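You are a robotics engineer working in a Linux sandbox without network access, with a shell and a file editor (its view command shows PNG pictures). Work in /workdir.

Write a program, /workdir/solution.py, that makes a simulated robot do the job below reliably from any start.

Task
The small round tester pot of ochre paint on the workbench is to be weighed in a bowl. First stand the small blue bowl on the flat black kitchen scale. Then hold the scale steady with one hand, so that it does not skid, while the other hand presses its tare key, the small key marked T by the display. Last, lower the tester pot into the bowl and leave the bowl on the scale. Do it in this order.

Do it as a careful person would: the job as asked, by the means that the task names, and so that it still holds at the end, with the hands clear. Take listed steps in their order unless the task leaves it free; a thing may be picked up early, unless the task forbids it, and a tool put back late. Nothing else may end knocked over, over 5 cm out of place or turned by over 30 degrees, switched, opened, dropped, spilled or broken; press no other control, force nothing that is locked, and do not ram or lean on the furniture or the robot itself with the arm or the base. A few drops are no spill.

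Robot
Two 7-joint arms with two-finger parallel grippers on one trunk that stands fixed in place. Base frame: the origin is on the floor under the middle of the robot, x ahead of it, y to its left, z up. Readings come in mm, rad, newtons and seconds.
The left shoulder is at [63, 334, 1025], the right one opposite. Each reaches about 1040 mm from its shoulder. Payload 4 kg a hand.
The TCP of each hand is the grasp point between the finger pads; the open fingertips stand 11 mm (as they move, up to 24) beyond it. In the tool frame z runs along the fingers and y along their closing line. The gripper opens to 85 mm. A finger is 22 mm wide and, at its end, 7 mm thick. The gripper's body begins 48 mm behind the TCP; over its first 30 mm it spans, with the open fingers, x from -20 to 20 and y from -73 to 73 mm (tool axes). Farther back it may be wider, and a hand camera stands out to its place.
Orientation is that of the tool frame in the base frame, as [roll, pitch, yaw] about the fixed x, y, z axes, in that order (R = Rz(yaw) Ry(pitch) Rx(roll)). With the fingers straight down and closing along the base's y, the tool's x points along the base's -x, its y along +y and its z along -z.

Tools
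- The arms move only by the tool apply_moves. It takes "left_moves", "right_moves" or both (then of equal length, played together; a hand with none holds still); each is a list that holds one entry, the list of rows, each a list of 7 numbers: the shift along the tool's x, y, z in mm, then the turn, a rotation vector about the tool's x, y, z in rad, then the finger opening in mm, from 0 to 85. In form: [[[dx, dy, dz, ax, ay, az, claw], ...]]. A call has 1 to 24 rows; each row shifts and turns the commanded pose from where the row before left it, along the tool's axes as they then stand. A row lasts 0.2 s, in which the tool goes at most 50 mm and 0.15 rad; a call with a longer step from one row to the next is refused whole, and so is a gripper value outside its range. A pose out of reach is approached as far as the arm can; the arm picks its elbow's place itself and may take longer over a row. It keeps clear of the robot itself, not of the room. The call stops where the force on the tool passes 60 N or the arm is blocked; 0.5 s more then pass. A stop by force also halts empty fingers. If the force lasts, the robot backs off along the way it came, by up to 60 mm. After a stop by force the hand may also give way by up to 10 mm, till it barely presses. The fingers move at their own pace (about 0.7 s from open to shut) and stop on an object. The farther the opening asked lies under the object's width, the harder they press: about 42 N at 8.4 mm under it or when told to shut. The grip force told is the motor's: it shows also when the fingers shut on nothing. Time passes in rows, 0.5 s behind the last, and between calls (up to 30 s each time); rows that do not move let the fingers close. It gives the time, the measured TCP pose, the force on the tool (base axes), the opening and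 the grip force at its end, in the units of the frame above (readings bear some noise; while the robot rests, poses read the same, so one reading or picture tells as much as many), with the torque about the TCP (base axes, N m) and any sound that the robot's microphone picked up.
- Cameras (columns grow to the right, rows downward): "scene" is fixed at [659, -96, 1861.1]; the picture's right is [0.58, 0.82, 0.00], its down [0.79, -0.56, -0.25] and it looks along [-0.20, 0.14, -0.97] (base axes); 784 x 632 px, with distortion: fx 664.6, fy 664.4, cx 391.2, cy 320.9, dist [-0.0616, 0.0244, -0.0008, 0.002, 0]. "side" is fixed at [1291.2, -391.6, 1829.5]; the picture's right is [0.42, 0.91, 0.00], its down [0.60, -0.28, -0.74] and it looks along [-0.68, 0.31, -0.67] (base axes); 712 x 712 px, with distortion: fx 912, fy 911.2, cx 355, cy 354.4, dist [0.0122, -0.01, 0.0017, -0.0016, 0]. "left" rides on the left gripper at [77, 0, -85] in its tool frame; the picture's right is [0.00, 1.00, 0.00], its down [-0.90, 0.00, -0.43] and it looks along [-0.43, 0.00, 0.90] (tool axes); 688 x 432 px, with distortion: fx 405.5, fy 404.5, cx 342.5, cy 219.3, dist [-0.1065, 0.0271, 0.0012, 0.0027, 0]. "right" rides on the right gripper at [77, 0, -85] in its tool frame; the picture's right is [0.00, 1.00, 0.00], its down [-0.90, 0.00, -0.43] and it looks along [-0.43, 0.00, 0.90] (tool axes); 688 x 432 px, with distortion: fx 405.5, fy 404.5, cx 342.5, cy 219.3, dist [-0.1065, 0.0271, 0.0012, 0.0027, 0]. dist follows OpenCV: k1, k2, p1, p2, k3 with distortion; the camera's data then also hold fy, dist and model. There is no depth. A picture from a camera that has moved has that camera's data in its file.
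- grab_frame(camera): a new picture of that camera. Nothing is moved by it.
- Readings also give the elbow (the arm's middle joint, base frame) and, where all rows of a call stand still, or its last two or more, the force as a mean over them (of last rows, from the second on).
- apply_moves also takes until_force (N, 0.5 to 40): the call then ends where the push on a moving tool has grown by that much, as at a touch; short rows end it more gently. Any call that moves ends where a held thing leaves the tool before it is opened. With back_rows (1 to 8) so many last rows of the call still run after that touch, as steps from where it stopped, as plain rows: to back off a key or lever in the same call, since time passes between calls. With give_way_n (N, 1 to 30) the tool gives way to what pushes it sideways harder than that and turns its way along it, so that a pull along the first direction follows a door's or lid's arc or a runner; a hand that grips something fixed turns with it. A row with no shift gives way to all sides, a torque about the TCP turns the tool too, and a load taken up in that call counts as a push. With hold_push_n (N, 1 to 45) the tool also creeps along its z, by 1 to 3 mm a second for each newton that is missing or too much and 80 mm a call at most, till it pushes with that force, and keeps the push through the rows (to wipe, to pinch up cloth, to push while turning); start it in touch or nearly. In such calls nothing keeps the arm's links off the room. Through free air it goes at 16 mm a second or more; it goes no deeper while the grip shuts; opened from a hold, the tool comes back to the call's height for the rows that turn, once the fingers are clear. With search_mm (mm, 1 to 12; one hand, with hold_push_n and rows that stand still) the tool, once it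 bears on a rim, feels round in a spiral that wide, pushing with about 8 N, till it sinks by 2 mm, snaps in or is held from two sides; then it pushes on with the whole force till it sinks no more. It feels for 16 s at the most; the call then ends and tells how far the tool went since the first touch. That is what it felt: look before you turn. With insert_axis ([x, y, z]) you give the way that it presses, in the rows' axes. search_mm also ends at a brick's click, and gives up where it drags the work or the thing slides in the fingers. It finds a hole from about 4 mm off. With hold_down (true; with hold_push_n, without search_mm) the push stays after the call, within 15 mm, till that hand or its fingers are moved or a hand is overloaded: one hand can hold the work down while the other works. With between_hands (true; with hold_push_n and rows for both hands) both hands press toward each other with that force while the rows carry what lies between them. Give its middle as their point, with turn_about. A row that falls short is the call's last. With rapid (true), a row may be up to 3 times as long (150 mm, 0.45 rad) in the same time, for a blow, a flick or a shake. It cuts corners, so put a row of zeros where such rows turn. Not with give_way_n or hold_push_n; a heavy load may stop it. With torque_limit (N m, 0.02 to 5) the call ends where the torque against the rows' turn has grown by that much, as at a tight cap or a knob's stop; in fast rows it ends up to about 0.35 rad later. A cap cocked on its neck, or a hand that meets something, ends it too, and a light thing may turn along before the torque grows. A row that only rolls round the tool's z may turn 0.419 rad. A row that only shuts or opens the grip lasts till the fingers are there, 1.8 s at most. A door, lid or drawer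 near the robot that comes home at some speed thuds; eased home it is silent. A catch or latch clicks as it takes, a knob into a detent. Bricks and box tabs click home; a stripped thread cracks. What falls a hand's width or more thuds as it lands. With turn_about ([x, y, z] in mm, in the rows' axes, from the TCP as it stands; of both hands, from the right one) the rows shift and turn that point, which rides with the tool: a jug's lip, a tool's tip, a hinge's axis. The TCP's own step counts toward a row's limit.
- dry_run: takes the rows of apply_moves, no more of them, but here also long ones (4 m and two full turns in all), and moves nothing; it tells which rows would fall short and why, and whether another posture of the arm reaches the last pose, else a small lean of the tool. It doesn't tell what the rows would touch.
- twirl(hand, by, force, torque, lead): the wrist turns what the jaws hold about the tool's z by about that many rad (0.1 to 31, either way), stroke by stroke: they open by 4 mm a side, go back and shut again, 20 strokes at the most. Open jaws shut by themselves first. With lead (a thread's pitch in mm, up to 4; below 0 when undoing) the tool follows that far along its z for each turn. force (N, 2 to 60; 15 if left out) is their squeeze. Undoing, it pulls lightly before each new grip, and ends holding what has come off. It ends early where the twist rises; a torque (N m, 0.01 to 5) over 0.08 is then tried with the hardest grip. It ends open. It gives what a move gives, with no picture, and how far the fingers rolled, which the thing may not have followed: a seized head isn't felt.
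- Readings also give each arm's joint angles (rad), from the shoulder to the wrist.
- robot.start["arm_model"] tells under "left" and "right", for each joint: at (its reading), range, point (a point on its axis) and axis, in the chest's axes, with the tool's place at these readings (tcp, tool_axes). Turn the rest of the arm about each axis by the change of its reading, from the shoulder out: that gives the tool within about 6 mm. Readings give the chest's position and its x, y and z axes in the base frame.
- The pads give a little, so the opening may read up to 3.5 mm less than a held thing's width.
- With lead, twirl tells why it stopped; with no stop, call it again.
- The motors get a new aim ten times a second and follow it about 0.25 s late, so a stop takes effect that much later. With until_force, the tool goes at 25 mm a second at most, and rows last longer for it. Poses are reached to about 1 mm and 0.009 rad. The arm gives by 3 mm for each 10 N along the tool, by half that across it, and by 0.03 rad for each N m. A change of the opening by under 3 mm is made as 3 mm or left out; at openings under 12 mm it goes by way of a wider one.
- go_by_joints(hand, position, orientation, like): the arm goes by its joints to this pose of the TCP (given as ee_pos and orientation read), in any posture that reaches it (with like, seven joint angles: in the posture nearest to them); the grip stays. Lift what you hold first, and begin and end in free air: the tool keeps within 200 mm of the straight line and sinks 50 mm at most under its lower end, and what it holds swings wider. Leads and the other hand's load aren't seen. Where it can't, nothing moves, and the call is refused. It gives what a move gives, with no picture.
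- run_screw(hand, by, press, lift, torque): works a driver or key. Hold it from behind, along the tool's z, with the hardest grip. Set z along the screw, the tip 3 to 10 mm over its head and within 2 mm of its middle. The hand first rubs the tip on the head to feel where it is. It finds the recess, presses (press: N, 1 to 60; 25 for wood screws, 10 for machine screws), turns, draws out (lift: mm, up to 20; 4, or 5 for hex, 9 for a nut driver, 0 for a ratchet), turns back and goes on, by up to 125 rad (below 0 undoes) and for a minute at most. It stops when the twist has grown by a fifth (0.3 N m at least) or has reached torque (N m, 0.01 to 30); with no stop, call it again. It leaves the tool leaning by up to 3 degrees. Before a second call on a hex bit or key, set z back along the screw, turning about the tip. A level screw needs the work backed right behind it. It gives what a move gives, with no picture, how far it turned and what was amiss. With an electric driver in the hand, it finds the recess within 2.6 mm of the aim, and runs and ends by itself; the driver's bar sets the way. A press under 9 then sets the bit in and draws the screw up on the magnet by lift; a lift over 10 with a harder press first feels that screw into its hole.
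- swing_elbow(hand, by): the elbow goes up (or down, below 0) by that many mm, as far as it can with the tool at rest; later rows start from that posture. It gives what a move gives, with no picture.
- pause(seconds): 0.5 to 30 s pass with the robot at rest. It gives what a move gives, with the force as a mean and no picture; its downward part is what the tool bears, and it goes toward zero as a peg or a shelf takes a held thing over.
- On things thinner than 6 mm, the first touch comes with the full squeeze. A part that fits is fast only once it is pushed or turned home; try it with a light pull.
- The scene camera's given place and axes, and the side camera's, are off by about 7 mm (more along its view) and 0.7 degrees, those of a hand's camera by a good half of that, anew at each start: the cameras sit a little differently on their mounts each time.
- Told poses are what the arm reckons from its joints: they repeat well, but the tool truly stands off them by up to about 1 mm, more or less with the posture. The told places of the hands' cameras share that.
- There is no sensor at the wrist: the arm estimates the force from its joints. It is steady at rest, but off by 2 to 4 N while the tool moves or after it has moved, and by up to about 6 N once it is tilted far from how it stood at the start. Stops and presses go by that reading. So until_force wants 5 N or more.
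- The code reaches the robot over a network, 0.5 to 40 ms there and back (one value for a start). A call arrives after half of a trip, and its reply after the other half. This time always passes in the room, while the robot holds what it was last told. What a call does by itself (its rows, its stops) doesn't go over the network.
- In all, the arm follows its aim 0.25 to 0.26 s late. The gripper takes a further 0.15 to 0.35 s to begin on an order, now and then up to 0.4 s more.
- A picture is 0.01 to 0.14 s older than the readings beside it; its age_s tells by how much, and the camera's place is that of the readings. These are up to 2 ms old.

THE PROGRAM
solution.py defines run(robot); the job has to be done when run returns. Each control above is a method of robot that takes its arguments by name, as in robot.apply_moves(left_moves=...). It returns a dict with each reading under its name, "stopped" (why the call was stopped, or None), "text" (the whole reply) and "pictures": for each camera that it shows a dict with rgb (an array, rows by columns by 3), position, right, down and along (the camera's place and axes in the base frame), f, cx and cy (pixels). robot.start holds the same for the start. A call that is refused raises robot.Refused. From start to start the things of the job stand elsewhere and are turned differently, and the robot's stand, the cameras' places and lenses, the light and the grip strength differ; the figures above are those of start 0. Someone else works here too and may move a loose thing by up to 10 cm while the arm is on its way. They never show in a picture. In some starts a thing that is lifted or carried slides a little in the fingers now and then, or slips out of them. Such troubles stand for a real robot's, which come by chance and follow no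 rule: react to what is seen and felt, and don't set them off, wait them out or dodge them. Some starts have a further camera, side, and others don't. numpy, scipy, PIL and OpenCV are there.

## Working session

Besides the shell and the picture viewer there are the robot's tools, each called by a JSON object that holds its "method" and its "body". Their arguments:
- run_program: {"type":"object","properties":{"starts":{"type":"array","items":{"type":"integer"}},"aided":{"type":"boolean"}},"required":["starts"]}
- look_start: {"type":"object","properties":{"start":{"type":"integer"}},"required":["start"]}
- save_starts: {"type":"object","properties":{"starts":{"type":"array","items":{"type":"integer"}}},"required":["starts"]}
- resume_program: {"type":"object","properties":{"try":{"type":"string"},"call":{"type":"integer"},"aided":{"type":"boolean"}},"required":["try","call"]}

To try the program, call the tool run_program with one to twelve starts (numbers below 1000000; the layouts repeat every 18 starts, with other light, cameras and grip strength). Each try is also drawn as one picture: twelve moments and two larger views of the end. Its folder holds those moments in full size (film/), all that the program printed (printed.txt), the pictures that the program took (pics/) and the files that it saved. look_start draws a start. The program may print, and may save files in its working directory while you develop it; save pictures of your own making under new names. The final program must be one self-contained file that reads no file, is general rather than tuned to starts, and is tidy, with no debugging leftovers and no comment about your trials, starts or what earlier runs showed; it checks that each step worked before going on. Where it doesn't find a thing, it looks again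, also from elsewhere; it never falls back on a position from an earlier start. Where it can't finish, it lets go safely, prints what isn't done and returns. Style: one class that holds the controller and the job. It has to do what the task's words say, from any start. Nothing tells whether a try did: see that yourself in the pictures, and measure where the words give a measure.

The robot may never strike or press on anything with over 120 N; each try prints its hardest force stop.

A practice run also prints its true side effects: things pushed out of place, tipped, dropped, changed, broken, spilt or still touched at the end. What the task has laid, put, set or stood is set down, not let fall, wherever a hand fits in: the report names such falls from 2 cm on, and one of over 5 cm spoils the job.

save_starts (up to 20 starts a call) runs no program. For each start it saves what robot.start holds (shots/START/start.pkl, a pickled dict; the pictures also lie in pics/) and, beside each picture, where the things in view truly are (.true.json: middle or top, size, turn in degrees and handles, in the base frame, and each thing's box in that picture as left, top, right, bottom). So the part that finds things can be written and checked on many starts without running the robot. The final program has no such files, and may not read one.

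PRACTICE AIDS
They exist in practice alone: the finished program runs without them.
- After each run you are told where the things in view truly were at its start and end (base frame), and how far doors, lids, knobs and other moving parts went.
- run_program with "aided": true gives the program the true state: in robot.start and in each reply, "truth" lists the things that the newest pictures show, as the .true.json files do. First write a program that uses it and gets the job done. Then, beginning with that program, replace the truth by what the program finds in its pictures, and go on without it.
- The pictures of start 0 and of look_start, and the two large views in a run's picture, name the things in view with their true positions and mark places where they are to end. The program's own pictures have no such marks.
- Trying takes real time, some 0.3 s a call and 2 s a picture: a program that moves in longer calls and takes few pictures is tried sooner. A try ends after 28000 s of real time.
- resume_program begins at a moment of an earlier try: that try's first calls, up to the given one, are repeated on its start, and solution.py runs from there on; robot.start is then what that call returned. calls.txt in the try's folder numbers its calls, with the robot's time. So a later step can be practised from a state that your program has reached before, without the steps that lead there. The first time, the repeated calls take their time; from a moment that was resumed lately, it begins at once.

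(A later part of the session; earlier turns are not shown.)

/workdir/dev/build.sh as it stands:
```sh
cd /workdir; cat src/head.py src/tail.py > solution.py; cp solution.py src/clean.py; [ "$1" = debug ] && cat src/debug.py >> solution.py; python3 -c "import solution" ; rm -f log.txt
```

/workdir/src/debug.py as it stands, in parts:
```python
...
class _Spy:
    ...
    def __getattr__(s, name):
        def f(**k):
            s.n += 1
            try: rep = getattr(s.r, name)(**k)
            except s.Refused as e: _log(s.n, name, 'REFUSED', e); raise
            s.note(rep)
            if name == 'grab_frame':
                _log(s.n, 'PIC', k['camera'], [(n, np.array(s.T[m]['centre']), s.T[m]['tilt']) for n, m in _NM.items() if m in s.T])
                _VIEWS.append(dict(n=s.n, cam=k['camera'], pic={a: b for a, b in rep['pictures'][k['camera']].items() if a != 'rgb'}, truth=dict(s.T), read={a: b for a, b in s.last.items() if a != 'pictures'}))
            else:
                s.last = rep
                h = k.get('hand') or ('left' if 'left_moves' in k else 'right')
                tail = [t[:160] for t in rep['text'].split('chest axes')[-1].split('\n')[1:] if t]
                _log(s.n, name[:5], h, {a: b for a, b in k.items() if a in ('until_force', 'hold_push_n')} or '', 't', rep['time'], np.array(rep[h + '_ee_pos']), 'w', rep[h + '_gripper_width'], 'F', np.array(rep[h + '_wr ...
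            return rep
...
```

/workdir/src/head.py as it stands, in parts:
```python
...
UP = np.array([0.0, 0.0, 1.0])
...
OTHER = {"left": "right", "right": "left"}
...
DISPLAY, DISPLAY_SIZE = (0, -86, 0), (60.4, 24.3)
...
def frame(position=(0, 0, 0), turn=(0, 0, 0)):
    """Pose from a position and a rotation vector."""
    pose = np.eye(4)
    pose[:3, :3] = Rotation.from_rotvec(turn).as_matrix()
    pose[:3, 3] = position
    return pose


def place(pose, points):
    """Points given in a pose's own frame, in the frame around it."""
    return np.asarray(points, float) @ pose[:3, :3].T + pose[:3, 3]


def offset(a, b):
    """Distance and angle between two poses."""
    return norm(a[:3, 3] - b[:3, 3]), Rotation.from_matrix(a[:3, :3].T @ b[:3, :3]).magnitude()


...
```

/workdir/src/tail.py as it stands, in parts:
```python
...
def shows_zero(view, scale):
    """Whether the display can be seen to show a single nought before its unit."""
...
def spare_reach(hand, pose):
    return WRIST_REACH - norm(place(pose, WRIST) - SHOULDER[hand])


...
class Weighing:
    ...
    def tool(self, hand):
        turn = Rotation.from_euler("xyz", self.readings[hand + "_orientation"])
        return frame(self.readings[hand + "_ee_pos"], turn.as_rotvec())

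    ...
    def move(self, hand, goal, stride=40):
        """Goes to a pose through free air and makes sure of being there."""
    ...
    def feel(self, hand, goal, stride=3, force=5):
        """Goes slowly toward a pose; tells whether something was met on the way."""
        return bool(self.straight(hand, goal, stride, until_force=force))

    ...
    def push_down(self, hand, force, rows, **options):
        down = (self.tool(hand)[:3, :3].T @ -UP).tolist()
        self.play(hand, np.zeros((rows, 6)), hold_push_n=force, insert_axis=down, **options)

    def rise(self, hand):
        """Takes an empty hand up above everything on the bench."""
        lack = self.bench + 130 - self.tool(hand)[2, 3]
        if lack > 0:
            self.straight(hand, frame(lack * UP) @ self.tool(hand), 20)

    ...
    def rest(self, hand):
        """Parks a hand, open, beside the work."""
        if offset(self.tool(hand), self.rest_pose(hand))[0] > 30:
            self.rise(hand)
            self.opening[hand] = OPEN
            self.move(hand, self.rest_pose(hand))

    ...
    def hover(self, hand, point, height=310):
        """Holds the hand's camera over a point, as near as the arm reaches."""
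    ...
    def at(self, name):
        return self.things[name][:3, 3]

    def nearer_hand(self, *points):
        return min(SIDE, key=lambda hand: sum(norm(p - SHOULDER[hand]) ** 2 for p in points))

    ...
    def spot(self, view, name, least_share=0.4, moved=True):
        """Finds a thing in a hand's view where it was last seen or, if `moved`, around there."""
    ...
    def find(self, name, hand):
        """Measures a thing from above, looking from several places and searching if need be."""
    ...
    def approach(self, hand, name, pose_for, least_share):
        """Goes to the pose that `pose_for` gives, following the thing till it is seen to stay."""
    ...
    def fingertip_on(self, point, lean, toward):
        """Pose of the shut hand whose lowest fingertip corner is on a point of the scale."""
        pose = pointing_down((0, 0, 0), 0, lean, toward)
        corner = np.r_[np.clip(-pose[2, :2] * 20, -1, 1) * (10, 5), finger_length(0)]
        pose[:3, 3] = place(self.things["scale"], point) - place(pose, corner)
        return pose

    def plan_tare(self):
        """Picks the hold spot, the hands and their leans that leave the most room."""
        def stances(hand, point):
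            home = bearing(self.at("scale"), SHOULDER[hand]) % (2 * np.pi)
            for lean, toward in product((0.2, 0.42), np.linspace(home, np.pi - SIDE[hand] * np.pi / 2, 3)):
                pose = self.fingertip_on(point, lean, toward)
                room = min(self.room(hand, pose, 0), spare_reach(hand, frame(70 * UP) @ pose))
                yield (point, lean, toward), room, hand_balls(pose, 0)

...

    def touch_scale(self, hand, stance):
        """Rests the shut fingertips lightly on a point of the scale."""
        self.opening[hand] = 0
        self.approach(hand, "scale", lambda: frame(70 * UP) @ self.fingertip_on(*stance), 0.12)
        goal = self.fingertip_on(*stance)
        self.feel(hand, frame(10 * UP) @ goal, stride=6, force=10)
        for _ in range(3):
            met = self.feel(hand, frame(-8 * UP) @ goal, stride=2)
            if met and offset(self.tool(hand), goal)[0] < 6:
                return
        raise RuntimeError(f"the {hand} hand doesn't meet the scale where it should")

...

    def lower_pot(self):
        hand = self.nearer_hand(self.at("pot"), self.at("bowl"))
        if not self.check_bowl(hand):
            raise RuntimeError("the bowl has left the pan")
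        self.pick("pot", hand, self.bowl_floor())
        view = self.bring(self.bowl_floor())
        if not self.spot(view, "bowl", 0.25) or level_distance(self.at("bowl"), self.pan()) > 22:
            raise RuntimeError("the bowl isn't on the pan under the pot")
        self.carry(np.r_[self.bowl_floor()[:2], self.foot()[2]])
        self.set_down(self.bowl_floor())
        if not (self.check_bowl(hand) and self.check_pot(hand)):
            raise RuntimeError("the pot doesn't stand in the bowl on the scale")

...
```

```bash
cd /workdir; cut -c1-230 runs/007_start0/log.txt | grep -v PIC | head -190
```

```text
     fit scale [585.7 108.1 895.1] tilt 0.0 m 1.00 s 0.81  ('err', array([-5.3,  1.1, -2.9]))
     fit bowl [ 498.7 -304.4  924.8] tilt 0.0 m 1.00 s 1.00  ('err', array([-2.3,  3.6,  0.8]))
     fit pot [614.  276.2 945. ] tilt 0.0 m 1.00 s 1.00  ('err', array([-6. , -3.8,  8.5]))
== let_go
1 go_by left  t 9.6 [ 373.1  447.3 1110.3] w 85.2 F [ 1.2 -1.2 -1.1] q [-0.6 -0.1 -0.2  1.8 -0.1  1.2  0.1] 
2 apply left  t 10.3 [ 373.3  447.2 1110.3] w 85.2 F [ 1.1 -1.1 -1.1] q [-0.6 -0.1 -0.2  1.8 -0.1  1.2  0.1] 
3 go_by right  t 18.5 [ 372.6 -447.1 1110.3] w 85.2 F [ 0.7  0.4 -0.8] q [-0.6 -0.1 -0.2  1.8 -0.   1.2  0.1] 
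4 apply right  t 19.2 [ 372.7 -447.  1110.3] w 85.2 F [ 0.7  0.4 -0.8] q [-0.6 -0.1 -0.2  1.8 -0.   1.2  0.1] 
== survey
5 apply right  t 22.7 [ 560.1   86.8 1089. ] w 85.2 F [ 3.  -0.6 -2.1] q [ 0.3  0.6 -0.7  1.1  0.5  1.1 -0.3] 
     fit fingers [ 563.3   82.4 1083.5] tilt 24.9 m 0.86 s 1.00  
     fit scale [590.2 107.6 897.5] tilt 0.0 m 1.00 s 0.97  ('err', array([-0.8,  0.6, -0.5]))
== stand_bowl
== pick bowl right
7 apply right  t 25.9 [ 464.5 -307.1 1077.7] w 85.2 F [ 0.4  1.2 -1.2] q [-0.5 -0.1 -0.5  1.9 -0.1  0.8  0.1] 
     fit bowl [ 500.4 -307.7  923.7] tilt 0.0 m 1.00 s 1.00  ('err', array([-0.6,  0.3, -0.3]))
9 apply right  t 29.3 [ 431.4 -340.7  971.1] w 40.4 F [ 1.5  0.7 -1.9] q [-0.5  0.1 -0.3  2.1 -0.2  0.7  2.3] 
     fit bowl [ 499.  -307.6  923.2] tilt 0.0 m 1.00 s 0.75  ('err', array([-2. ,  0.4, -0.8]))
11 apply right {'until_force': 8} t 31.9 [ 441.6 -334.4  927.7] w 40.4 F [ 1.6 -0.3  0. ] q [-0.5  0.2 -0.4  2.2 -0.2  0.5  2.3] 
     fit bowl [ 499.2 -307.4  923.2] tilt 0.0 m 1.00 s 0.65  ('err', array([-1.8,  0.6, -0.8]))
13 apply right  t 33.3 [ 442.1 -335.4  927.7] w 6.4 F [ 2.  -0.2  0. ] q [-0.5  0.2 -0.4  2.1 -0.2  0.6  2.3] 
== bring
14 apply right  t 34.2 [ 441.6 -335.5  964.1] w 6.4 F [-0.2  0.1 -3.2] q [-0.5  0.1 -0.4  2.1 -0.2  0.7  2.3] 
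     fit bowl [ 495.3 -307.9  960.9] tilt 0.5 m 0.90 s 0.52 free ('err', array([-3.6, -0. , -0.1]))
16 apply right  t 35.0 [ 445.8 -334.7  962.7] w 6.4 F [-0.3 -0.1 -3.2] q [-0.5  0.1 -0.4  2.1 -0.2  0.7  2.3] 
     fit bowl [ 499.6 -307.6  959.4] tilt 0.5 m 1.00 s 0.52 free ('err', array([-3.2,  0.4,  0.4]))
18 apply right  t 37.1 [ 472.2 -230.7  963.4] w 6.4 F [ 1.9  0.1 -2.5] q [-0.2  0.2 -0.5  2.   0.   0.7  1.8] 
     fit bowl [ 526.2 -203.2  959.8] tilt 0.3 m 1.00 s 0.52 free ('err', array([-2.9, -0.1, -0.2]))
20 apply right  t 38.6 [ 497.  -135.   961.8] w 6.4 F [-0.9 -0.3 -3.4] q [ 0.1  0.3 -0.4  1.8  0.2  0.7  1.4] 
     fit bowl [ 550.7 -107.6  959. ] tilt 0.2 m 0.94 s 0.52 free ('err', array([-3.3,  0.3, -0. ]))
22 apply right  t 40.4 [522.7 -36.7 962.3] w 6.4 F [ 0.3 -0.7 -3.7] q [ 0.3  0.5 -0.4  1.6  0.3  0.8  1.2] 
     fit bowl [576.2  -9.6 958.8] tilt 0.2 m 0.94 s 0.52 free ('err', array([-2.9,  0.4, -0.2]))
24 apply right  t 42.4 [553.8  82.9 962.7] w 6.4 F [ 1.2 -0.4 -4. ] q [ 0.6  0.7 -0.3  1.2  0.4  1.   1.1] 
     fit bowl [606.7 110.4 959.9] tilt 0.2 m 0.91 s 0.53 free ('err', array([-3.3, -0.6, -0.1]))
     fit scale [589.7 107.7 897.7] tilt 0.0 m 0.82 s 0.55  ('err', array([-1.3,  0.7, -0.3]))
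== set_down
26 apply right  t 43.4 [554.1  83.9 957.5] w 6.4 F [ 1.4  0.  -2.4] q [ 0.6  0.7 -0.3  1.2  0.4  1.   1.1] 
     fit bowl [607.4 111.2 954.4] tilt 0.2 m 0.97 s 0.52 free ('err', array([-3.7,  0.3,  0.4]))
28 apply right {'until_force': 5} t 45.4 [554.4  83.7 946. ] w 6.4 F [ 1.7 -0.2 -1.9] q [ 0.6  0.7 -0.3  1.3  0.4  0.9  1. ] ["stopped in row 7 (right hand): the force on the tool changed by as much as was asked; the commanded pos
     fit bowl [607.9 111.3 942.9] tilt 0.4 m 0.94 s 0.52 free ('err', array([-3. ,  0.4, -0.1]))
30 apply right  t 46.6 [554.9  83.6 946.3] w 30.0 F [ 1.8  0.5 -0.7] q [ 0.6  0.7 -0.3  1.3  0.4  0.9  1. ] 
31 apply right  t 48.2 [539.7  76.  998.7] w 30.0 F [-0.6  1.6 -0.8] q [ 0.6  0.6 -0.3  1.2  0.3  1.1  1.1] 
32 apply right  t 48.9 [ 538.8   76.2 1009.2] w 30.0 F [-0.2  1.3 -1.9] q [ 0.6  0.6 -0.4  1.2  0.3  1.1  1.1] 
33 apply right  t 51.6 [ 564.4   86.4 1080.3] w 85.2 F [ 1.6  1.  -1.7] q [ 0.6  0.5 -0.1  1.1  0.1  1.  -0. ] 
     fit scale [590.  107.3 897.6] tilt 0.0 m 1.00 s 0.97  ('err', array([-1. ,  0.3, -0.4]))
     fit bowl [610.6 110.8 941.7] tilt 0.0 m 1.00 s 1.00  ('err', array([-1.4, -0.2, -0.3]))
== tare
35 apply right  t 55.9 [ 372.5 -446.  1098.6] w 85.2 F [ 1.3  1.6 -0.2] q [ 0.1 -0.2  0.4  1.9  0.1  1.2 -0.1] 
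36 apply left  t 58.6 [ 580.   280.3 1080. ] w 85.2 F [-0.8 -0.4 -0.1] q [-0.3  0.2 -0.5  1.6  0.2  0.9 -0.1] 
     fit fingers [ 580.9  285.  1077.6] tilt 25.3 m 0.88 s 0.99  
     fit pot [619.4 279.2 936.6] tilt 0.0 m 1.00 s 1.00  ('err', array([-0.6, -0.8,  0.1]))
== plan_tare
   ('left', ((-60, -88, 0), 0.42, np.float64(2.1531047912464825)), ((55, -86, 3), 0.42, np.float64(4.275572302319111)))
38 apply left  t 61.2 [ 462.6  164.1 1079.7] w 85.2 F [-0.2 -1.4 -0.1] q [-0.2  0.  -0.6  1.8  0.   0.9  0. ] 
== touch_scale left
39 apply left  t 63.3 [497.8 154.9 993.6] w 0.0 F [-0.5 -1.2  1.1] q [-0.3  0.3 -0.6  1.8 -0.2  0.7 -0.2] 
     fit scale [589.4 106.4 897.7] tilt 0.0 m 0.99 s 0.58  ('err', array([-1.6, -0.6, -0.3]))
41 apply left {'until_force': 10} t 66.5 [495.9 152.6 933.2] w 0.0 F [ 0.3 -0.5  0.9] q [-0.2  0.4 -0.6  1.9 -0.1  0.5 -0.2] 
42 apply left {'until_force': 5} t 68.7 [496.5 153.3 923.4] w 0.0 F [-0.2 -0.6  0.5] q [-0.2  0.4 -0.6  2.  -0.1  0.5 -0.1] ["stopped in row 9 (left hand): the force on the tool changed by as much as was asked; the commanded pose 
43 apply left {'hold_push_n': 10} t 70.9 [496.5 153.3 923.2] w 0.0 F [-2.3  0.2  8.7] q [-0.2  0.4 -0.6  2.  -0.1  0.5 -0.1] 
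44 apply right  t 74.1 [ 520.2   33.5 1085.2] w 0.0 F [ 3.1  1.6 -1.9] q [ 0.5  0.4 -0.1  1.3 -0.2  1.1 -0.5] 
== touch_scale right
45 apply right  t 75.2 [520.2  31.7 996.3] w 0.0 F [ 2.3 -0.1 -1.2] q [ 0.5  0.5 -0.1  1.5 -0.3  0.8 -0.4] 
     fit scale [590.7 106.5 897.5] tilt 0.0 m 0.89 s 0.25  ('err', array([-0.3, -0.5, -0.5]))
47 apply right {'until_force': 10} t 78.4 [520.9  33.2 935.6] w 0.0 F [ 1.1  1.4 -0.2] q [ 0.5  0.5 -0.1  1.6 -0.3  0.7 -0.4] 
48 apply right {'until_force': 5} t 81.0 [521.2  33.3 923.6] w 0.0 F [1.8 0.7 1.2] q [ 0.5  0.6 -0.1  1.6 -0.3  0.6 -0.3] ['heard: click', "stopped in row 10 (right hand): the force on the tool changed by as much as was asked; the
49 apply right {'hold_push_n': 12} t 82.8 [521.2  33.3 922.9] w 0.0 F [-2.2 -1.3 11.8] q [ 0.5  0.6 -0.1  1.6 -0.3  0.6 -0.3] 
50 apply right  t 84.3 [ 521.4   33.6 1001.2] w 0.0 F [ 1.4  0.3 -2. ] q [ 0.5  0.5 -0.1  1.5 -0.3  0.8 -0.4] 
51 pause right  t 86.8 [ 521.5   33.6 1001. ] w 0.0 F [ 1.3  0.3 -1.7] q [ 0.5  0.5 -0.1  1.5 -0.3  0.8 -0.4] 
52 apply left  t 88.4 [ 496.3  153.3 1005.2] w 0.0 F [-0.5 -2.1 -1.7] q [-0.3  0.3 -0.6  1.8 -0.2  0.8 -0.2] 
53 apply left  t 89.8 [ 496.3  152.9 1008.9] w 0.0 F [-0.7 -1.2 -1. ] q [-0.3  0.3 -0.6  1.8 -0.2  0.8 -0.2] 
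54 apply left  t 92.9 [ 373.5  445.8 1100.6] w 85.2 F [-1.5  0.5  0.8] q [-0.6 -0.1 -0.2  1.8 -0.   1.2  0.1] 
55 apply right  t 94.4 [ 520.9   32.7 1009.8] w 0.0 F [ 0.7  0.  -1. ] q [ 0.5  0.5 -0.1  1.5 -0.3  0.9 -0.4] 
56 apply right  t 96.1 [ 481.9   69.  1049.5] w 85.2 F [ 1.2  0.7 -1.5] q [ 0.7  0.4 -0.1  1.5  0.1  0.8 -0. ] 
     fit scale [590.2 107.3 897.5] tilt 0.0 m 0.91 s 0.82  ('err', array([-0.8,  0.3, -0.5]))
== lower_pot
58 apply right  t 100.3 [ 372.9 -446.5 1101.3] w 85.2 F [1.9 1.5 1.2] q [ 0.1 -0.2  0.4  1.8  0.1  1.2 -0.1] 
59 apply left  t 102.8 [ 561.5  119.8 1079.4] w 85.2 F [-1.5  1.   1. ] q [-0.1  0.3 -0.7  1.5  0.3  0.9 -0.2] 
     fit scale [589.6 105.8 897.3] tilt 0.0 m 0.99 s 0.95  ('err', array([-1.4, -1.2, -0.7]))
     fit bowl [610.3 109.5 941.5] tilt 0.0 m 1.00 s 1.00  ('err', array([-1.7, -1.5, -0.5]))
== pick pot left
61 apply left  t 104.6 [ 586.2  284.4 1078.9] w 85.2 F [-0.6 -0.9 -0.2] q [-0.4  0.3 -0.6  1.6  0.2  0.9 -0.1] 
     fit pot [619.2 279.  936.6] tilt 0.0 m 1.00 s 1.00  ('err', array([-0.8, -1. ,  0.1]))
63 apply left  t 106.5 [593.3 286.2 974.6] w 85.2 F [ 0.  -0.5 -1. ] q [-0.4  0.4 -0.6  1.8  0.3  0.6 -0.1] 
     fit pot [619.1 279.2 936.7] tilt 0.0 m 1.00 s 1.00  ('err', array([-0.9, -0.8,  0.2]))
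65 apply left {'until_force': 8} t 109.7 [618.4 279.9 918. ] w 85.2 F [-2.  -1.3  0.1] q [-0.3  0.5 -0.5  1.8  0.4  0.5 -0.1] 
     fit pot [619.7 279.4 937. ] tilt 0.0 m 1.00 s 1.00  ('err', array([-0.3, -0.6,  0.5]))
67 apply left  t 111.1 [618.5 279.8 918.1] w 54.0 F [-1.6 -1.6 -0.2] q [-0.3  0.5 -0.5  1.8  0.4  0.5 -0.1] 
== bring
68 apply left  t 112.0 [618.1 279.5 953.6] w 54.0 F [-1.5 -0.8 -0.5] q [-0.3  0.5 -0.5  1.7  0.3  0.6 -0.1] 
     fit pot [619.6 279.  973.4] tilt 0.2 m 1.00 s 1.00 free ('err', array([-0.5, -1.1,  0.9]))
70 apply left  t 113.2 [615.9 235.6 952.3] w 54.0 F [-0.9 -1.8 -0.8] q [-0.2  0.5 -0.5  1.7  0.4  0.6 -0.2] 
     fit pot [617.1 235.3 972.1] tilt 0.2 m 1.00 s 1.00 free ('err', array([ 0.1, -1.8,  0.6]))
72 apply left  t 114.6 [615.4 235.3 993.3] w 54.0 F [-1.3 -0.1 -3.2] q [-0.2  0.4 -0.5  1.7  0.3  0.7 -0.2] 
     fit pot [ 616.8  235.  1012.9] tilt 0.2 m 1.00 s 1.00 free ('err', array([-0.2, -1.1,  0.4]))
74 apply left  t 116.5 [609.1 110.5 991.6] w 54.0 F [ 0.5  0.3 -0.4] q [ 0.1  0.5 -0.4  1.6  0.5  0.8 -0.5] 
     fit pot [ 610.3  110.  1011.3] tilt 0.2 m 1.00 s 1.00 free ('err', array([-0.7, -1. ,  0.8]))
     fit bowl [610.8 109.9 941.5] tilt 0.0 m 1.00 s 0.43  ('err', array([-1.2, -1.1, -0.5]))
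76 apply left  t 117.4 [609.  110.3 992.1] w 54.0 F [-0.2  0.6 -0.4] q [ 0.1  0.5 -0.4  1.6  0.5  0.8 -0.5] 
     fit pot [ 610.1  109.8 1011.8] tilt 0.1 m 1.00 s 1.00 free ('err', array([ 0.1, -1.2,  0.3]))
== set_down
78 apply left  t 118.6 [609.8 109.3 951.4] w 54.0 F [-1.1 -0.9 -2. ] q [ 0.2  0.5 -0.4  1.6  0.5  0.6 -0.6] 
     fit pot [611. 109. 971.] tilt 0.1 m 1.00 s 1.00 free ('err', array([-0.9, -1. ,  0.5]))
80 apply left {'until_force': 5} t 120.5 [609.7 110.7 941.1] w 54.0 F [-0.7 -1.2  0.2] q [ 0.2  0.5 -0.4  1.6  0.5  0.6 -0.6] ["stopped in row 7 (left hand): the force on the tool changed by as much as was asked; the commanded pos
     fit pot [611.1 110.6 960.5] tilt 0.1 m 1.00 s 1.00 free ('err', array([ 0.1, -0.4,  0. ]))
82 apply left  t 121.7 [609.2 110.2 941.2] w 68.4 F [ 0.2 -0.6 -1.5] q [ 0.2  0.5 -0.4  1.6  0.5  0.6 -0.6] 
83 apply left  t 123.2 [586.9 115.5 990.6] w 68.4 F [-1.   0.1 -1.2] q [ 0.1  0.4 -0.4  1.6  0.4  0.7 -0.5] 
84 apply left  t 124.0 [ 586.8  115.7 1009.9] w 68.4 F [-0.3  0.2  0.4] q [ 0.1  0.4 -0.4  1.6  0.4  0.8 -0.5] 
85 apply left  t 125.6 [ 559.3  118.2 1078.7] w 85.2 F [0.6 0.1 0.6] q [-0.   0.3 -0.6  1.5  0.2  0.9 -0.2] 
     fit scale [589.6 106.1 897.3] tilt 0.0 m 0.99 s 0.96  ('err', array([-1.4, -0.9, -0.7]))
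     fit bowl [610.3 109.8 941.6] tilt 0.0 m 1.00 s 1.00  ('err', array([-1.7, -1.2, -0.4]))
87 apply left  t 127.2 [ 579.7  123.2 1080.5] w 85.2 F [-1.8 -0.5 -0.5] q [-0.   0.3 -0.6  1.5  0.3  0.9 -0.2] 
     fit pot [610.5 110.4 959.6] tilt 0.0 m 1.00 s 1.00  ('err', array([-0.5, -0.6,  0.1]))
== let_go
89 go_by left  t 130.3 [ 373.3  447.1 1100. ] w 85.2 F [ 0.4 -2.4 -0.5] q [-0.6 -0.1 -0.2  1.8 -0.   1.2  0.1] 
90 apply left  t 131.0 [ 373.3  447.1 1099.9] w 85.2 F [ 0.4 -2.3 -0.7] q [-0.6 -0.1 -0.2  1.8 -0.   1.2  0.1] 
91 go_by right  t 133.6 [ 373.5 -446.  1099.5] w 85.2 F [ 0.3  0.6 -0.6] q [-0.6 -0.1 -0.2  1.8 -0.   1.2  0.1] 
92 apply right  t 135.1 [ 373.2 -447.6 1099.5] w 85.2 F [ 0.   0.6 -0.4] q [-0.6 -0.1 -0.2  1.8 -0.   1.2  0.1] 
```

View /workdir/runs/007_start0/film.png

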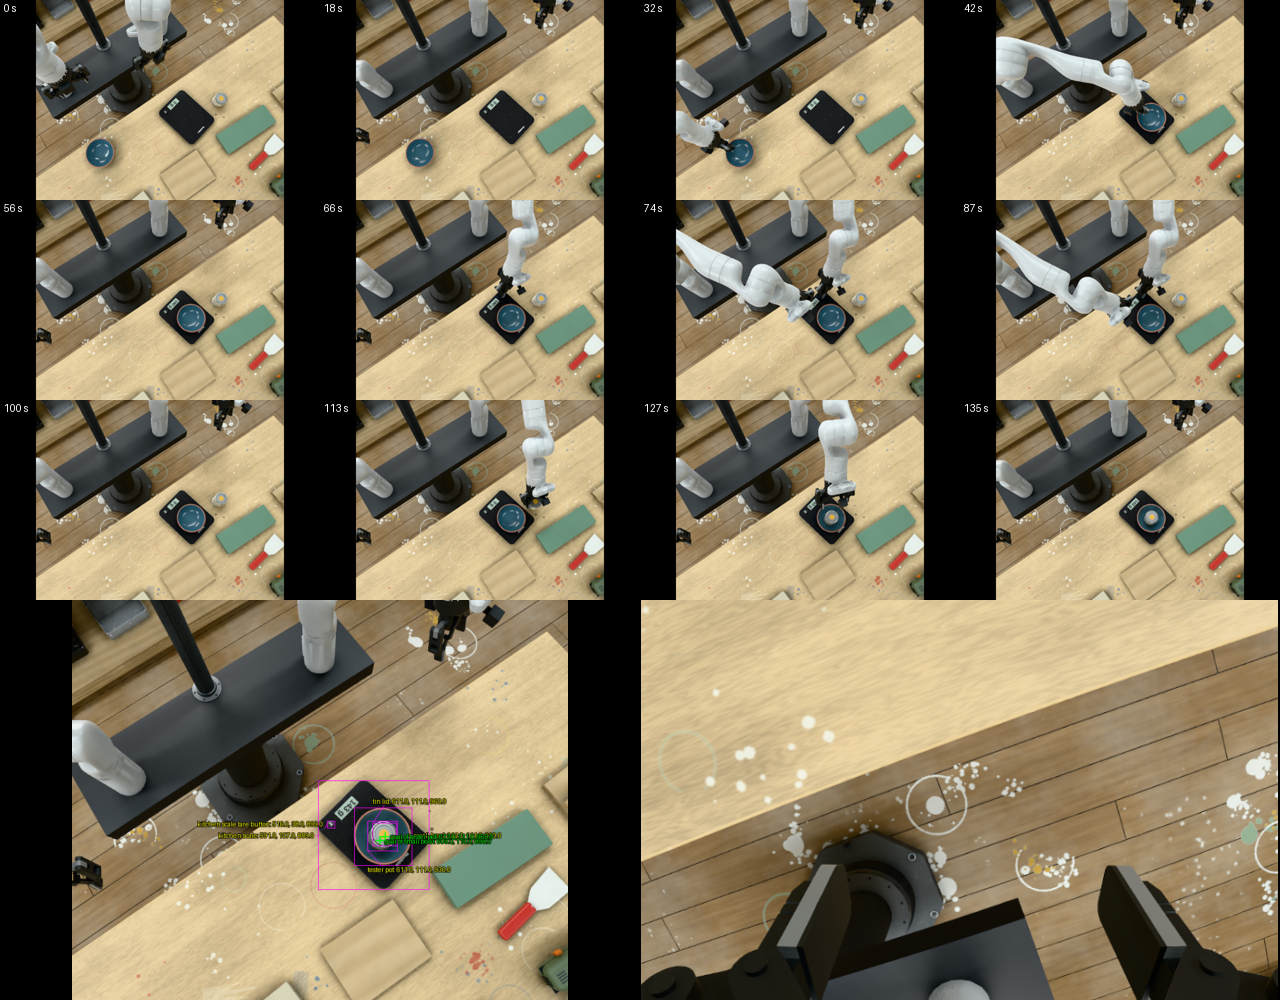

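```bash
cd /workdir; python3 - <<'E'
import pickle
V=pickle.load(open('runs/007_start0/views.pkl','rb'))
for v in V:
    if v['n'] in(46,):
        print({k:x for k,x in v['read'].items() if 'left' in k}); print(v['read']['text'][-600:])
E
python3 - <<'E'
s=open('/workdir/src/tail.py').read()
a=s.index("    def touch_scale(self"); b=s.index("    def lower_pot(self")
s=s[:a]+'''    def poise(self, hand, stance):
        """Brings the shut fingertips to just above a point of the scale."""
        self.opening[hand] = 0
        self.move(hand, frame(150 * UP) @ self.fingertip_on(*stance))
        self.approach(hand, "scale", lambda: frame(70 * UP) @ self.fingertip_on(*stance), 0.12)
        goal = frame(6 * UP) @ self.fingertip_on(*stance)
        self.feel(hand, goal, stride=6, force=10)
        if offset(self.tool(hand), goal)[0] > 5:
            raise RuntimeError(f"something is in the {hand} hand's way to the scale")

    def presses_on(self, hand, stance):
        return (self.readings[hand + "_wrist_force"][2] > 4
                and offset(self.tool(hand), self.fingertip_on(*stance))[0] < 7)

    def tare(self):
        self.find("pot", self.nearer_hand(self.at("pot")))
        holder, hold, press = self.plan_tare()
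        presser = OTHER[holder]
        self.rest(presser)
        self.poise(holder, hold)
        self.push_down(holder, 10, 10, hold_down=True)
        self.poise(presser, press)
        if not self.presses_on(holder, hold):
            self.poor_holds.append(hold[0])
            raise RuntimeError("the scale isn't held")
        for force in (12, 20, 32):
            self.push_down(presser, force, 8)
            if "click" in self.readings["text"]:
                break
        self.rise(presser)
        self.readings = self.robot.pause(seconds=2)     # the scale zeroes a moment after the press
        self.rest(holder)
        for shift in ((0, 0, 0), (60, -50, 0), (-60, -50, 0)):
            self.hover(presser, place(self.things["scale"], np.add(DISPLAY, shift)), 280)
            view = self.view(presser)
            self.tared = self.spot(view, "scale") and shows_zero(view, self.things["scale"])
            if self.tared:
                return
        self.poor_holds.append(hold[0])
        raise RuntimeError("the display doesn't show zero")

'''+s[b:]
s=s.replace('''        if lack > 0:
            self.straight''','''        if lack > 10:
            self.straight''')
s=s.replace("spare_reach(hand, frame(70 * UP) @ pose))","spare_reach(hand, frame(150 * UP) @ pose) + 10)")
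open('/workdir/src/tail.py','w').write(s)
s=open('/workdir/src/debug.py').read()
s=s.replace('touch_scale','poise').replace("'F', np.array(rep[h + '_wrist_force']),","'F', np.array(rep[h + '_wrist_force']), rep[OTHER[h] + '_wrist_force'][2],")
open('/workdir/src/debug.py','w').write(s)
E
sh dev/build.sh debug
```

```text
{'left_ee_pos': [496.5, 153.3, 923.2], 'left_orientation': [2.779, -0.227, 0.04], 'left_wrist_force': [-2.6, 0.8, 10.6], 'left_still pressing with': 10, 'left_torque': [-0.08, 0.32, 0.05], 'left_gripper_width': 0.0, 'left_grasp_force': 30.0, 'left_joint angles': [-0.246, 0.415, -0.571, 1.958, -0.133, 0.513, -0.145], 'left_elbow': [219.9, 377.1, 1410.9]}
orce: 30.0
left_joint angles: [-0.246, 0.415, -0.571, 1.958, -0.133, 0.513, -0.145]
left_elbow: [219.9, 377.1, 1410.9]
right_ee_pos: [520.2, 31.7, 996.3]
right_orientation: [-2.754, -0.174, -0.028]
right_wrist_force: [2.3, -0.1, -1.2]
right_torque: [-0.05, 0.17, 0.25]
right_gripper_width: 0.0
right_grasp_force: 33.2
right_joint angles: [0.482, 0.464, -0.091, 1.511, -0.257, 0.826, -0.407]
right_elbow: [228.9, -248.1, 1401.1]
right joints allow a turn about the tool's z of: [3.142, -4.363]
chest position: [-0.2, -0.1, 1024.7]
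chest axes: [[1.0, 0.0, 0.0003], [0.0, 1.0, 0.0], [-0.0003, 0.0, 1.0]]
```

{"method": "run_program", "body": {"starts": [1,2,3,4,5,6,7,8,9], "aided": true}}

```text
start 1: the program ran to its end; ended at 132 s after 88 calls; force stops 0; side effects: none; picture: runs/008_start1/film.png
truly, at the start (base frame, mm): small bowl middle [476.0, -402.0, 902.0], turned -97.0 degrees; kitchen scale pan top [566.0, -63.0, 898.0], turned -103.0 degrees; kitchen scale middle [548.0, -59.0, 889.0], turned -103.0 degrees; kitchen scale tare button middle [452.0, -93.0, 899.0], slid to -0.0 (shut 0.0, open 2.0); tester pot middle [620.0, 230.0, 907.0], turned 90.0 degrees; tin lid middle [620.0, 230.0, 937.0], turned 90.0 degrees
truly, at the end (base frame, mm): small bowl middle [568.0, -63.0, 920.0], turned -97.0 degrees; kitchen scale pan top [566.0, -63.0, 898.0], turned -103.0 degrees; kitchen scale middle [548.0, -59.0, 889.0], turned -103.0 degrees; kitchen scale tare button middle [452.0, -93.0, 899.0], slid to -0.0 (shut 0.0, open 2.0); tester pot middle [569.0, -62.0, 930.0], turned 90.0 degrees
truly, parts that move: kitchen scale tare button slides from 0 (shut) to 2 (open) mm: -0 at the start, -0 to 2 on the way, -0 at the end; heat gun switch slides from 0 (shut) to 14 (open) mm: 0 at the start, 0 to 0 on the way, 0 at the end
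Done.

start 2: the program ran to its end; ended at 370 s after 216 calls; force stops 0; side effects: none; picture: runs/008_start2/film.png
truly, at the start (base frame, mm): small bowl middle [622.0, -519.0, 902.0], turned -3.0 degrees; kitchen scale pan top [568.0, -100.0, 898.0], turned 75.0 degrees; kitchen scale middle [585.0, -105.0, 889.0], turned 75.0 degrees; kitchen scale tare button middle [682.0, -74.0, 899.0], slid to -0.0 (shut 0.0, open 2.0); tester pot middle [620.0, 180.0, 907.0], turned 90.0 degrees; tin lid middle [620.0, 180.0, 937.0], turned 90.0 degrees
truly, at the end (base frame, mm): small bowl middle [567.0, -100.0, 920.0], turned -4.0 degrees; kitchen scale pan top [568.0, -100.0, 898.0], turned 75.0 degrees; kitchen scale middle [585.0, -105.0, 889.0], turned 75.0 degrees; kitchen scale tare button middle [682.0, -74.0, 899.0], slid to -0.0 (shut 0.0, open 2.0); tester pot middle [620.0, 180.0, 907.0], turned 90.0 degrees; tin lid middle [620.0, 180.0, 937.0], turned 90.0 degrees
truly, parts that move: kitchen scale tare button slides from 0 (shut) to 2 (open) mm: -0 at the start, -0 to 1.8 on the way, -0 at the end; batten frame left screw turns from 0 (shut) to 1440 (open) degrees: -0 at the start, -0 to -0 on the way, -0 at the end; batten frame left screw shank slides from 0 (shut) to 12 (open) mm: 0 at the start, 0 to 0 on the way, 0 at the end; heat gun switch slides from 0 (shut) to 14 (open) mm: 0 at the start, 0 to 0 on the way, 0 at the end; paint sprayer trigger slides from 0 (shut) to 8 (open) mm: -0 at the start, -0 to -0 on the way, -0 at the end
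Trouble: the scale isn't where it was
Trouble: the display doesn't show zero
Trouble: the scale isn't where it was
Trouble: the scale isn't where it was
Trouble: the scale isn't where it was
Trouble: the scale isn't where it was
Trouble: the scale isn't where it was
Trouble: the scale isn't where it was
Not done: taring the scale, lowering the pot into the bowl

start 3: the program ran to its end; ended at 379 s after 244 calls; force stops 0; side effects: none; picture: runs/008_start3/film.png
truly, at the start (base frame, mm): small bowl middle [643.0, -396.0, 902.0], turned -12.0 degrees; kitchen scale pan top [591.0, -67.0, 898.0], turned -38.0 degrees; kitchen scale middle [580.0, -81.0, 889.0], turned -38.0 degrees; kitchen scale tare button middle [570.0, -182.0, 899.0], slid to -0.0 (shut 0.0, open 2.0); tester pot middle [670.0, 180.0, 907.0], turned 90.0 degrees; tin lid middle [670.0, 180.0, 937.0], turned 90.0 degrees
truly, at the end (base frame, mm): small bowl middle [600.0, -293.0, 902.0], turned 3.0 degrees; kitchen scale pan top [591.0, -67.0, 898.0], turned -38.0 degrees; kitchen scale middle [580.0, -81.0, 889.0], turned -38.0 degrees; kitchen scale tare button middle [570.0, -182.0, 899.0], slid to -0.0 (shut 0.0, open 2.0); tester pot middle [670.0, 180.0, 907.0], turned 90.0 degrees; tin lid middle [670.0, 180.0, 937.0], turned 90.0 degrees
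truly, parts that move: kitchen scale tare button slides from 0 (shut) to 2 (open) mm: -0 at the start, -0 to -0 on the way, -0 at the end; batten frame left screw turns from 0 (shut) to 1440 (open) degrees: -0 at the start, -0 to -0 on the way, -0 at the end
Trouble: the bowl isn't where it was
Trouble: the scale isn't under the bowl
Trouble: the scale isn't under the bowl
Trouble: the scale isn't under the bowl
Trouble: the scale isn't under the bowl
Trouble: the right hand was stopped: stopped in row 1 (right hand): the held thing left the tool; the commanded pose is now the measured one
Trouble: the scale isn't under the bowl
Trouble: the scale isn't under the bowl
Not done: standing the bowl on the scale, taring the scale, lowering the pot into the bowl

start 4: the program ran to its end; ended at 376 s after 237 calls; force stops 0; side effects: none; picture: runs/008_start4/film.png
truly, at the start (base frame, mm): small bowl middle [615.0, -212.0, 902.0], turned 113.0 degrees; kitchen scale pan top [584.0, 27.0, 898.0], turned 89.0 degrees; kitchen scale middle [602.0, 27.0, 889.0], turned 89.0 degrees; kitchen scale tare button middle [689.0, 81.0, 899.0], slid to -0.0 (shut 0.0, open 2.0); tester pot middle [720.0, 230.0, 907.0], turned 90.0 degrees
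truly, at the end (base frame, mm): small bowl middle [607.0, -151.0, 902.0], turned 117.0 degrees; kitchen scale pan top [584.0, 27.0, 898.0], turned 89.0 degrees; kitchen scale middle [602.0, 27.0, 889.0], turned 89.0 degrees; kitchen scale tare button middle [689.0, 81.0, 899.0], slid to -0.0 (shut 0.0, open 2.0); tester pot middle [720.0, 230.0, 907.0], turned 90.0 degrees; tin lid middle [720.0, 230.0, 937.0], turned 90.0 degrees
truly, parts that move: kitchen scale tare button slides from 0 (shut) to 2 (open) mm: -0 at the start, -0 to -0 on the way, -0 at the end
Trouble: the bowl isn't where it was
Trouble: the scale isn't under the bowl
Trouble: the scale isn't under the bowl
Trouble: the scale isn't under the bowl
Trouble: the scale isn't under the bowl
Trouble: the scale isn't under the bowl
Trouble: the scale isn't under the bowl
Trouble: the scale isn't under the bowl
Not done: standing the bowl on the scale, taring the scale, lowering the pot into the bowl

start 5: the program ran to its end; ended at 124 s after 87 calls; force stops 0; side effects: none; picture: runs/008_start5/film.png
truly, at the start (base frame, mm): small bowl middle [517.0, -338.0, 902.0], turned -114.0 degrees; kitchen scale pan top [544.0, 17.0, 898.0], turned 92.0 degrees; kitchen scale middle [562.0, 18.0, 889.0], turned 92.0 degrees; kitchen scale tare button middle [646.0, 76.0, 899.0], slid to -0.0 (shut 0.0, open 2.0); tester pot middle [620.0, 280.0, 907.0], turned 90.0 degrees; tin lid middle [620.0, 280.0, 937.0], turned 90.0 degrees
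truly, at the end (base frame, mm): small bowl middle [545.0, 18.0, 920.0], turned -115.0 degrees; kitchen scale pan top [544.0, 17.0, 898.0], turned 92.0 degrees; kitchen scale middle [562.0, 18.0, 889.0], turned 92.0 degrees; kitchen scale tare button middle [646.0, 76.0, 899.0], slid to -0.0 (shut 0.0, open 2.0); tester pot middle [546.0, 19.0, 930.0], turned 93.0 degrees
truly, parts that move: kitchen scale tare button slides from 0 (shut) to 2 (open) mm: -0 at the start, -0 to 2 on the way, -0 at the end; heat gun switch slides from 0 (shut) to 14 (open) mm: 0 at the start, 0 to 0 on the way, 0 at the end
Done.

start 6: the program ran to its end; ended at 450 s after 276 calls; force stops 0; side effects: none; picture: runs/008_start6/film.png
truly, at the start (base frame, mm): small bowl middle [489.0, -297.0, 902.0], turned 131.0 degrees; kitchen scale pan top [494.0, 14.0, 898.0], turned 2.0 degrees; kitchen scale middle [495.0, -4.0, 889.0], turned 2.0 degrees; kitchen scale tare button middle [553.0, -88.0, 899.0], slid to -0.0 (shut 0.0, open 2.0); tester pot middle [620.0, 180.0, 907.0], turned 90.0 degrees; tin lid middle [620.0, 180.0, 937.0], turned 90.0 degrees
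truly, at the end (base frame, mm): small bowl middle [494.0, -298.0, 902.0], turned 140.0 degrees; kitchen scale pan top [494.0, 14.0, 898.0], turned 2.0 degrees; kitchen scale middle [495.0, -4.0, 889.0], turned 2.0 degrees; kitchen scale tare button middle [553.0, -88.0, 899.0], slid to -0.0 (shut 0.0, open 2.0); tester pot middle [620.0, 180.0, 907.0], turned 90.0 degrees; tin lid middle [620.0, 180.0, 937.0], turned 90.0 degrees
truly, parts that move: kitchen scale tare button slides from 0 (shut) to 2 (open) mm: -0 at the start, -0 to -0 on the way, -0 at the end; batten frame left screw turns from 0 (shut) to 1440 (open) degrees: -0 at the start, -0 to -0 on the way, -0 at the end
Trouble: the scale isn't under the bowl
Trouble: the scale isn't under the bowl
Trouble: the scale isn't under the bowl
Trouble: the scale isn't under the bowl
Trouble: the scale isn't under the bowl
Trouble: the scale isn't under the bowl
Trouble: the scale isn't under the bowl
Trouble: the scale isn't under the bowl
Not done: standing the bowl on the scale, taring the scale, lowering the pot into the bowl

start 7: the program ran to its end; ended at 222 s after 150 calls; force stops 0; side effects: none; picture: runs/008_start7/film.png
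truly, at the start (base frame, mm): small bowl middle [598.0, -367.0, 902.0], turned -104.0 degrees; kitchen scale pan top [570.0, -40.0, 898.0], turned -144.0 degrees; kitchen scale middle [559.0, -26.0, 889.0], turned -144.0 degrees; kitchen scale tare button middle [464.0, 11.0, 899.0], slid to -0.0 (shut 0.0, open 2.0); tester pot middle [620.0, 230.0, 907.0], turned 90.0 degrees; tin lid middle [620.0, 230.0, 937.0], turned 90.0 degrees; painted skirting piece middle [800.0, 250.0, 891.0], turned 86.0 degrees
truly, at the end (base frame, mm): small bowl middle [572.0, -41.0, 920.0], turned -101.0 degrees; kitchen scale pan top [570.0, -40.0, 898.0], turned -144.0 degrees; kitchen scale middle [559.0, -26.0, 889.0], turned -144.0 degrees; kitchen scale tare button middle [464.0, 11.0, 899.0], slid to -0.0 (shut 0.0, open 2.0); tester pot middle [620.0, 230.0, 907.0], turned 90.0 degrees; tin lid middle [620.0, 230.0, 937.0], turned 90.0 degrees
truly, parts that move: kitchen scale tare button slides from 0 (shut) to 2 (open) mm: -0 at the start, -0 to -0 on the way, -0 at the end; batten frame left screw turns from 0 (shut) to 1440 (open) degrees: -0 at the start, -0 to -0 on the way, -0 at the end
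Trouble: the scale isn't where it was
Trouble: the scale isn't where it was
Trouble: the scale isn't where it was
Trouble: the scale isn't where it was
Trouble: the scale isn't where it was
Trouble: the scale isn't where it was
Trouble: the scale isn't where it was
Trouble: the scale isn't where it was
Not done: taring the scale, lowering the pot into the bowl

start 8: the program ran to its end; ended at 426 s after 268 calls; force stops 0; side effects: none; picture: runs/008_start8/film.png
truly, at the start (base frame, mm): small bowl middle [531.0, -331.0, 902.0], turned -87.0 degrees; kitchen scale pan top [559.0, 0.0, 898.0], turned -45.0 degrees; kitchen scale middle [546.0, -13.0, 889.0], turned -45.0 degrees; kitchen scale tare button middle [524.0, -113.0, 899.0], slid to -0.0 (shut 0.0, open 2.0); tester pot middle [620.0, 180.0, 907.0], turned 90.0 degrees; tin lid middle [620.0, 180.0, 937.0], turned 90.0 degrees
truly, at the end (base frame, mm): small bowl middle [544.0, -332.0, 902.0], turned -97.0 degrees; kitchen scale pan top [559.0, 0.0, 898.0], turned -45.0 degrees; kitchen scale middle [546.0, -13.0, 889.0], turned -45.0 degrees; kitchen scale tare button middle [524.0, -113.0, 899.0], slid to -0.0 (shut 0.0, open 2.0); tester pot middle [620.0, 180.0, 907.0], turned 90.0 degrees; tin lid middle [620.0, 180.0, 937.0], turned 90.0 degrees
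truly, parts that move: kitchen scale tare button slides from 0 (shut) to 2 (open) mm: -0 at the start, -0 to -0 on the way, -0 at the end; batten frame left screw turns from 0 (shut) to 1440 (open) degrees: -0 at the start, -0 to -0 on the way, -0 at the end
Trouble: the scale isn't under the bowl
Trouble: the scale isn't under the bowl
Trouble: the scale isn't under the bowl
Trouble: the scale isn't under the bowl
Trouble: the scale isn't under the bowl
Trouble: the scale isn't under the bowl
Trouble: the scale isn't under the bowl
Trouble: the scale isn't under the bowl
Not done: standing the bowl on the scale, taring the scale, lowering the pot into the bowl

start 9: the program ran to its end; ended at 124 s after 89 calls; force stops 0; side effects: none; picture: runs/008_start9/film.png
truly, at the start (base frame, mm): small bowl middle [676.0, -371.0, 902.0], turned -127.0 degrees; kitchen scale pan top [589.0, -1.0, 898.0], turned -106.0 degrees; kitchen scale middle [572.0, 4.0, 889.0], turned -106.0 degrees; kitchen scale tare button middle [474.0, -26.0, 899.0], slid to -0.0 (shut 0.0, open 2.0); tester pot middle [670.0, 230.0, 907.0], turned 90.0 degrees; tin lid middle [670.0, 230.0, 937.0], turned 90.0 degrees
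truly, at the end (base frame, mm): small bowl middle [591.0, 0.0, 920.0], turned -127.0 degrees; kitchen scale pan top [589.0, -1.0, 898.0], turned -106.0 degrees; kitchen scale middle [572.0, 4.0, 889.0], turned -106.0 degrees; kitchen scale tare button middle [474.0, -26.0, 899.0], slid to -0.0 (shut 0.0, open 2.0); tester pot middle [590.0, 0.0, 930.0], turned 91.0 degrees
truly, parts that move: kitchen scale tare button slides from 0 (shut) to 2 (open) mm: -0 at the start, -0 to 2 on the way, -0 at the end; batten frame left screw turns from 0 (shut) to 1440 (open) degrees: -0 at the start, -0 to -0 on the way, -0 at the end; heat gun switch slides from 0 (shut) to 14 (open) mm: 0 at the start, 0 to 0 on the way, 0 at the end
Done.
```

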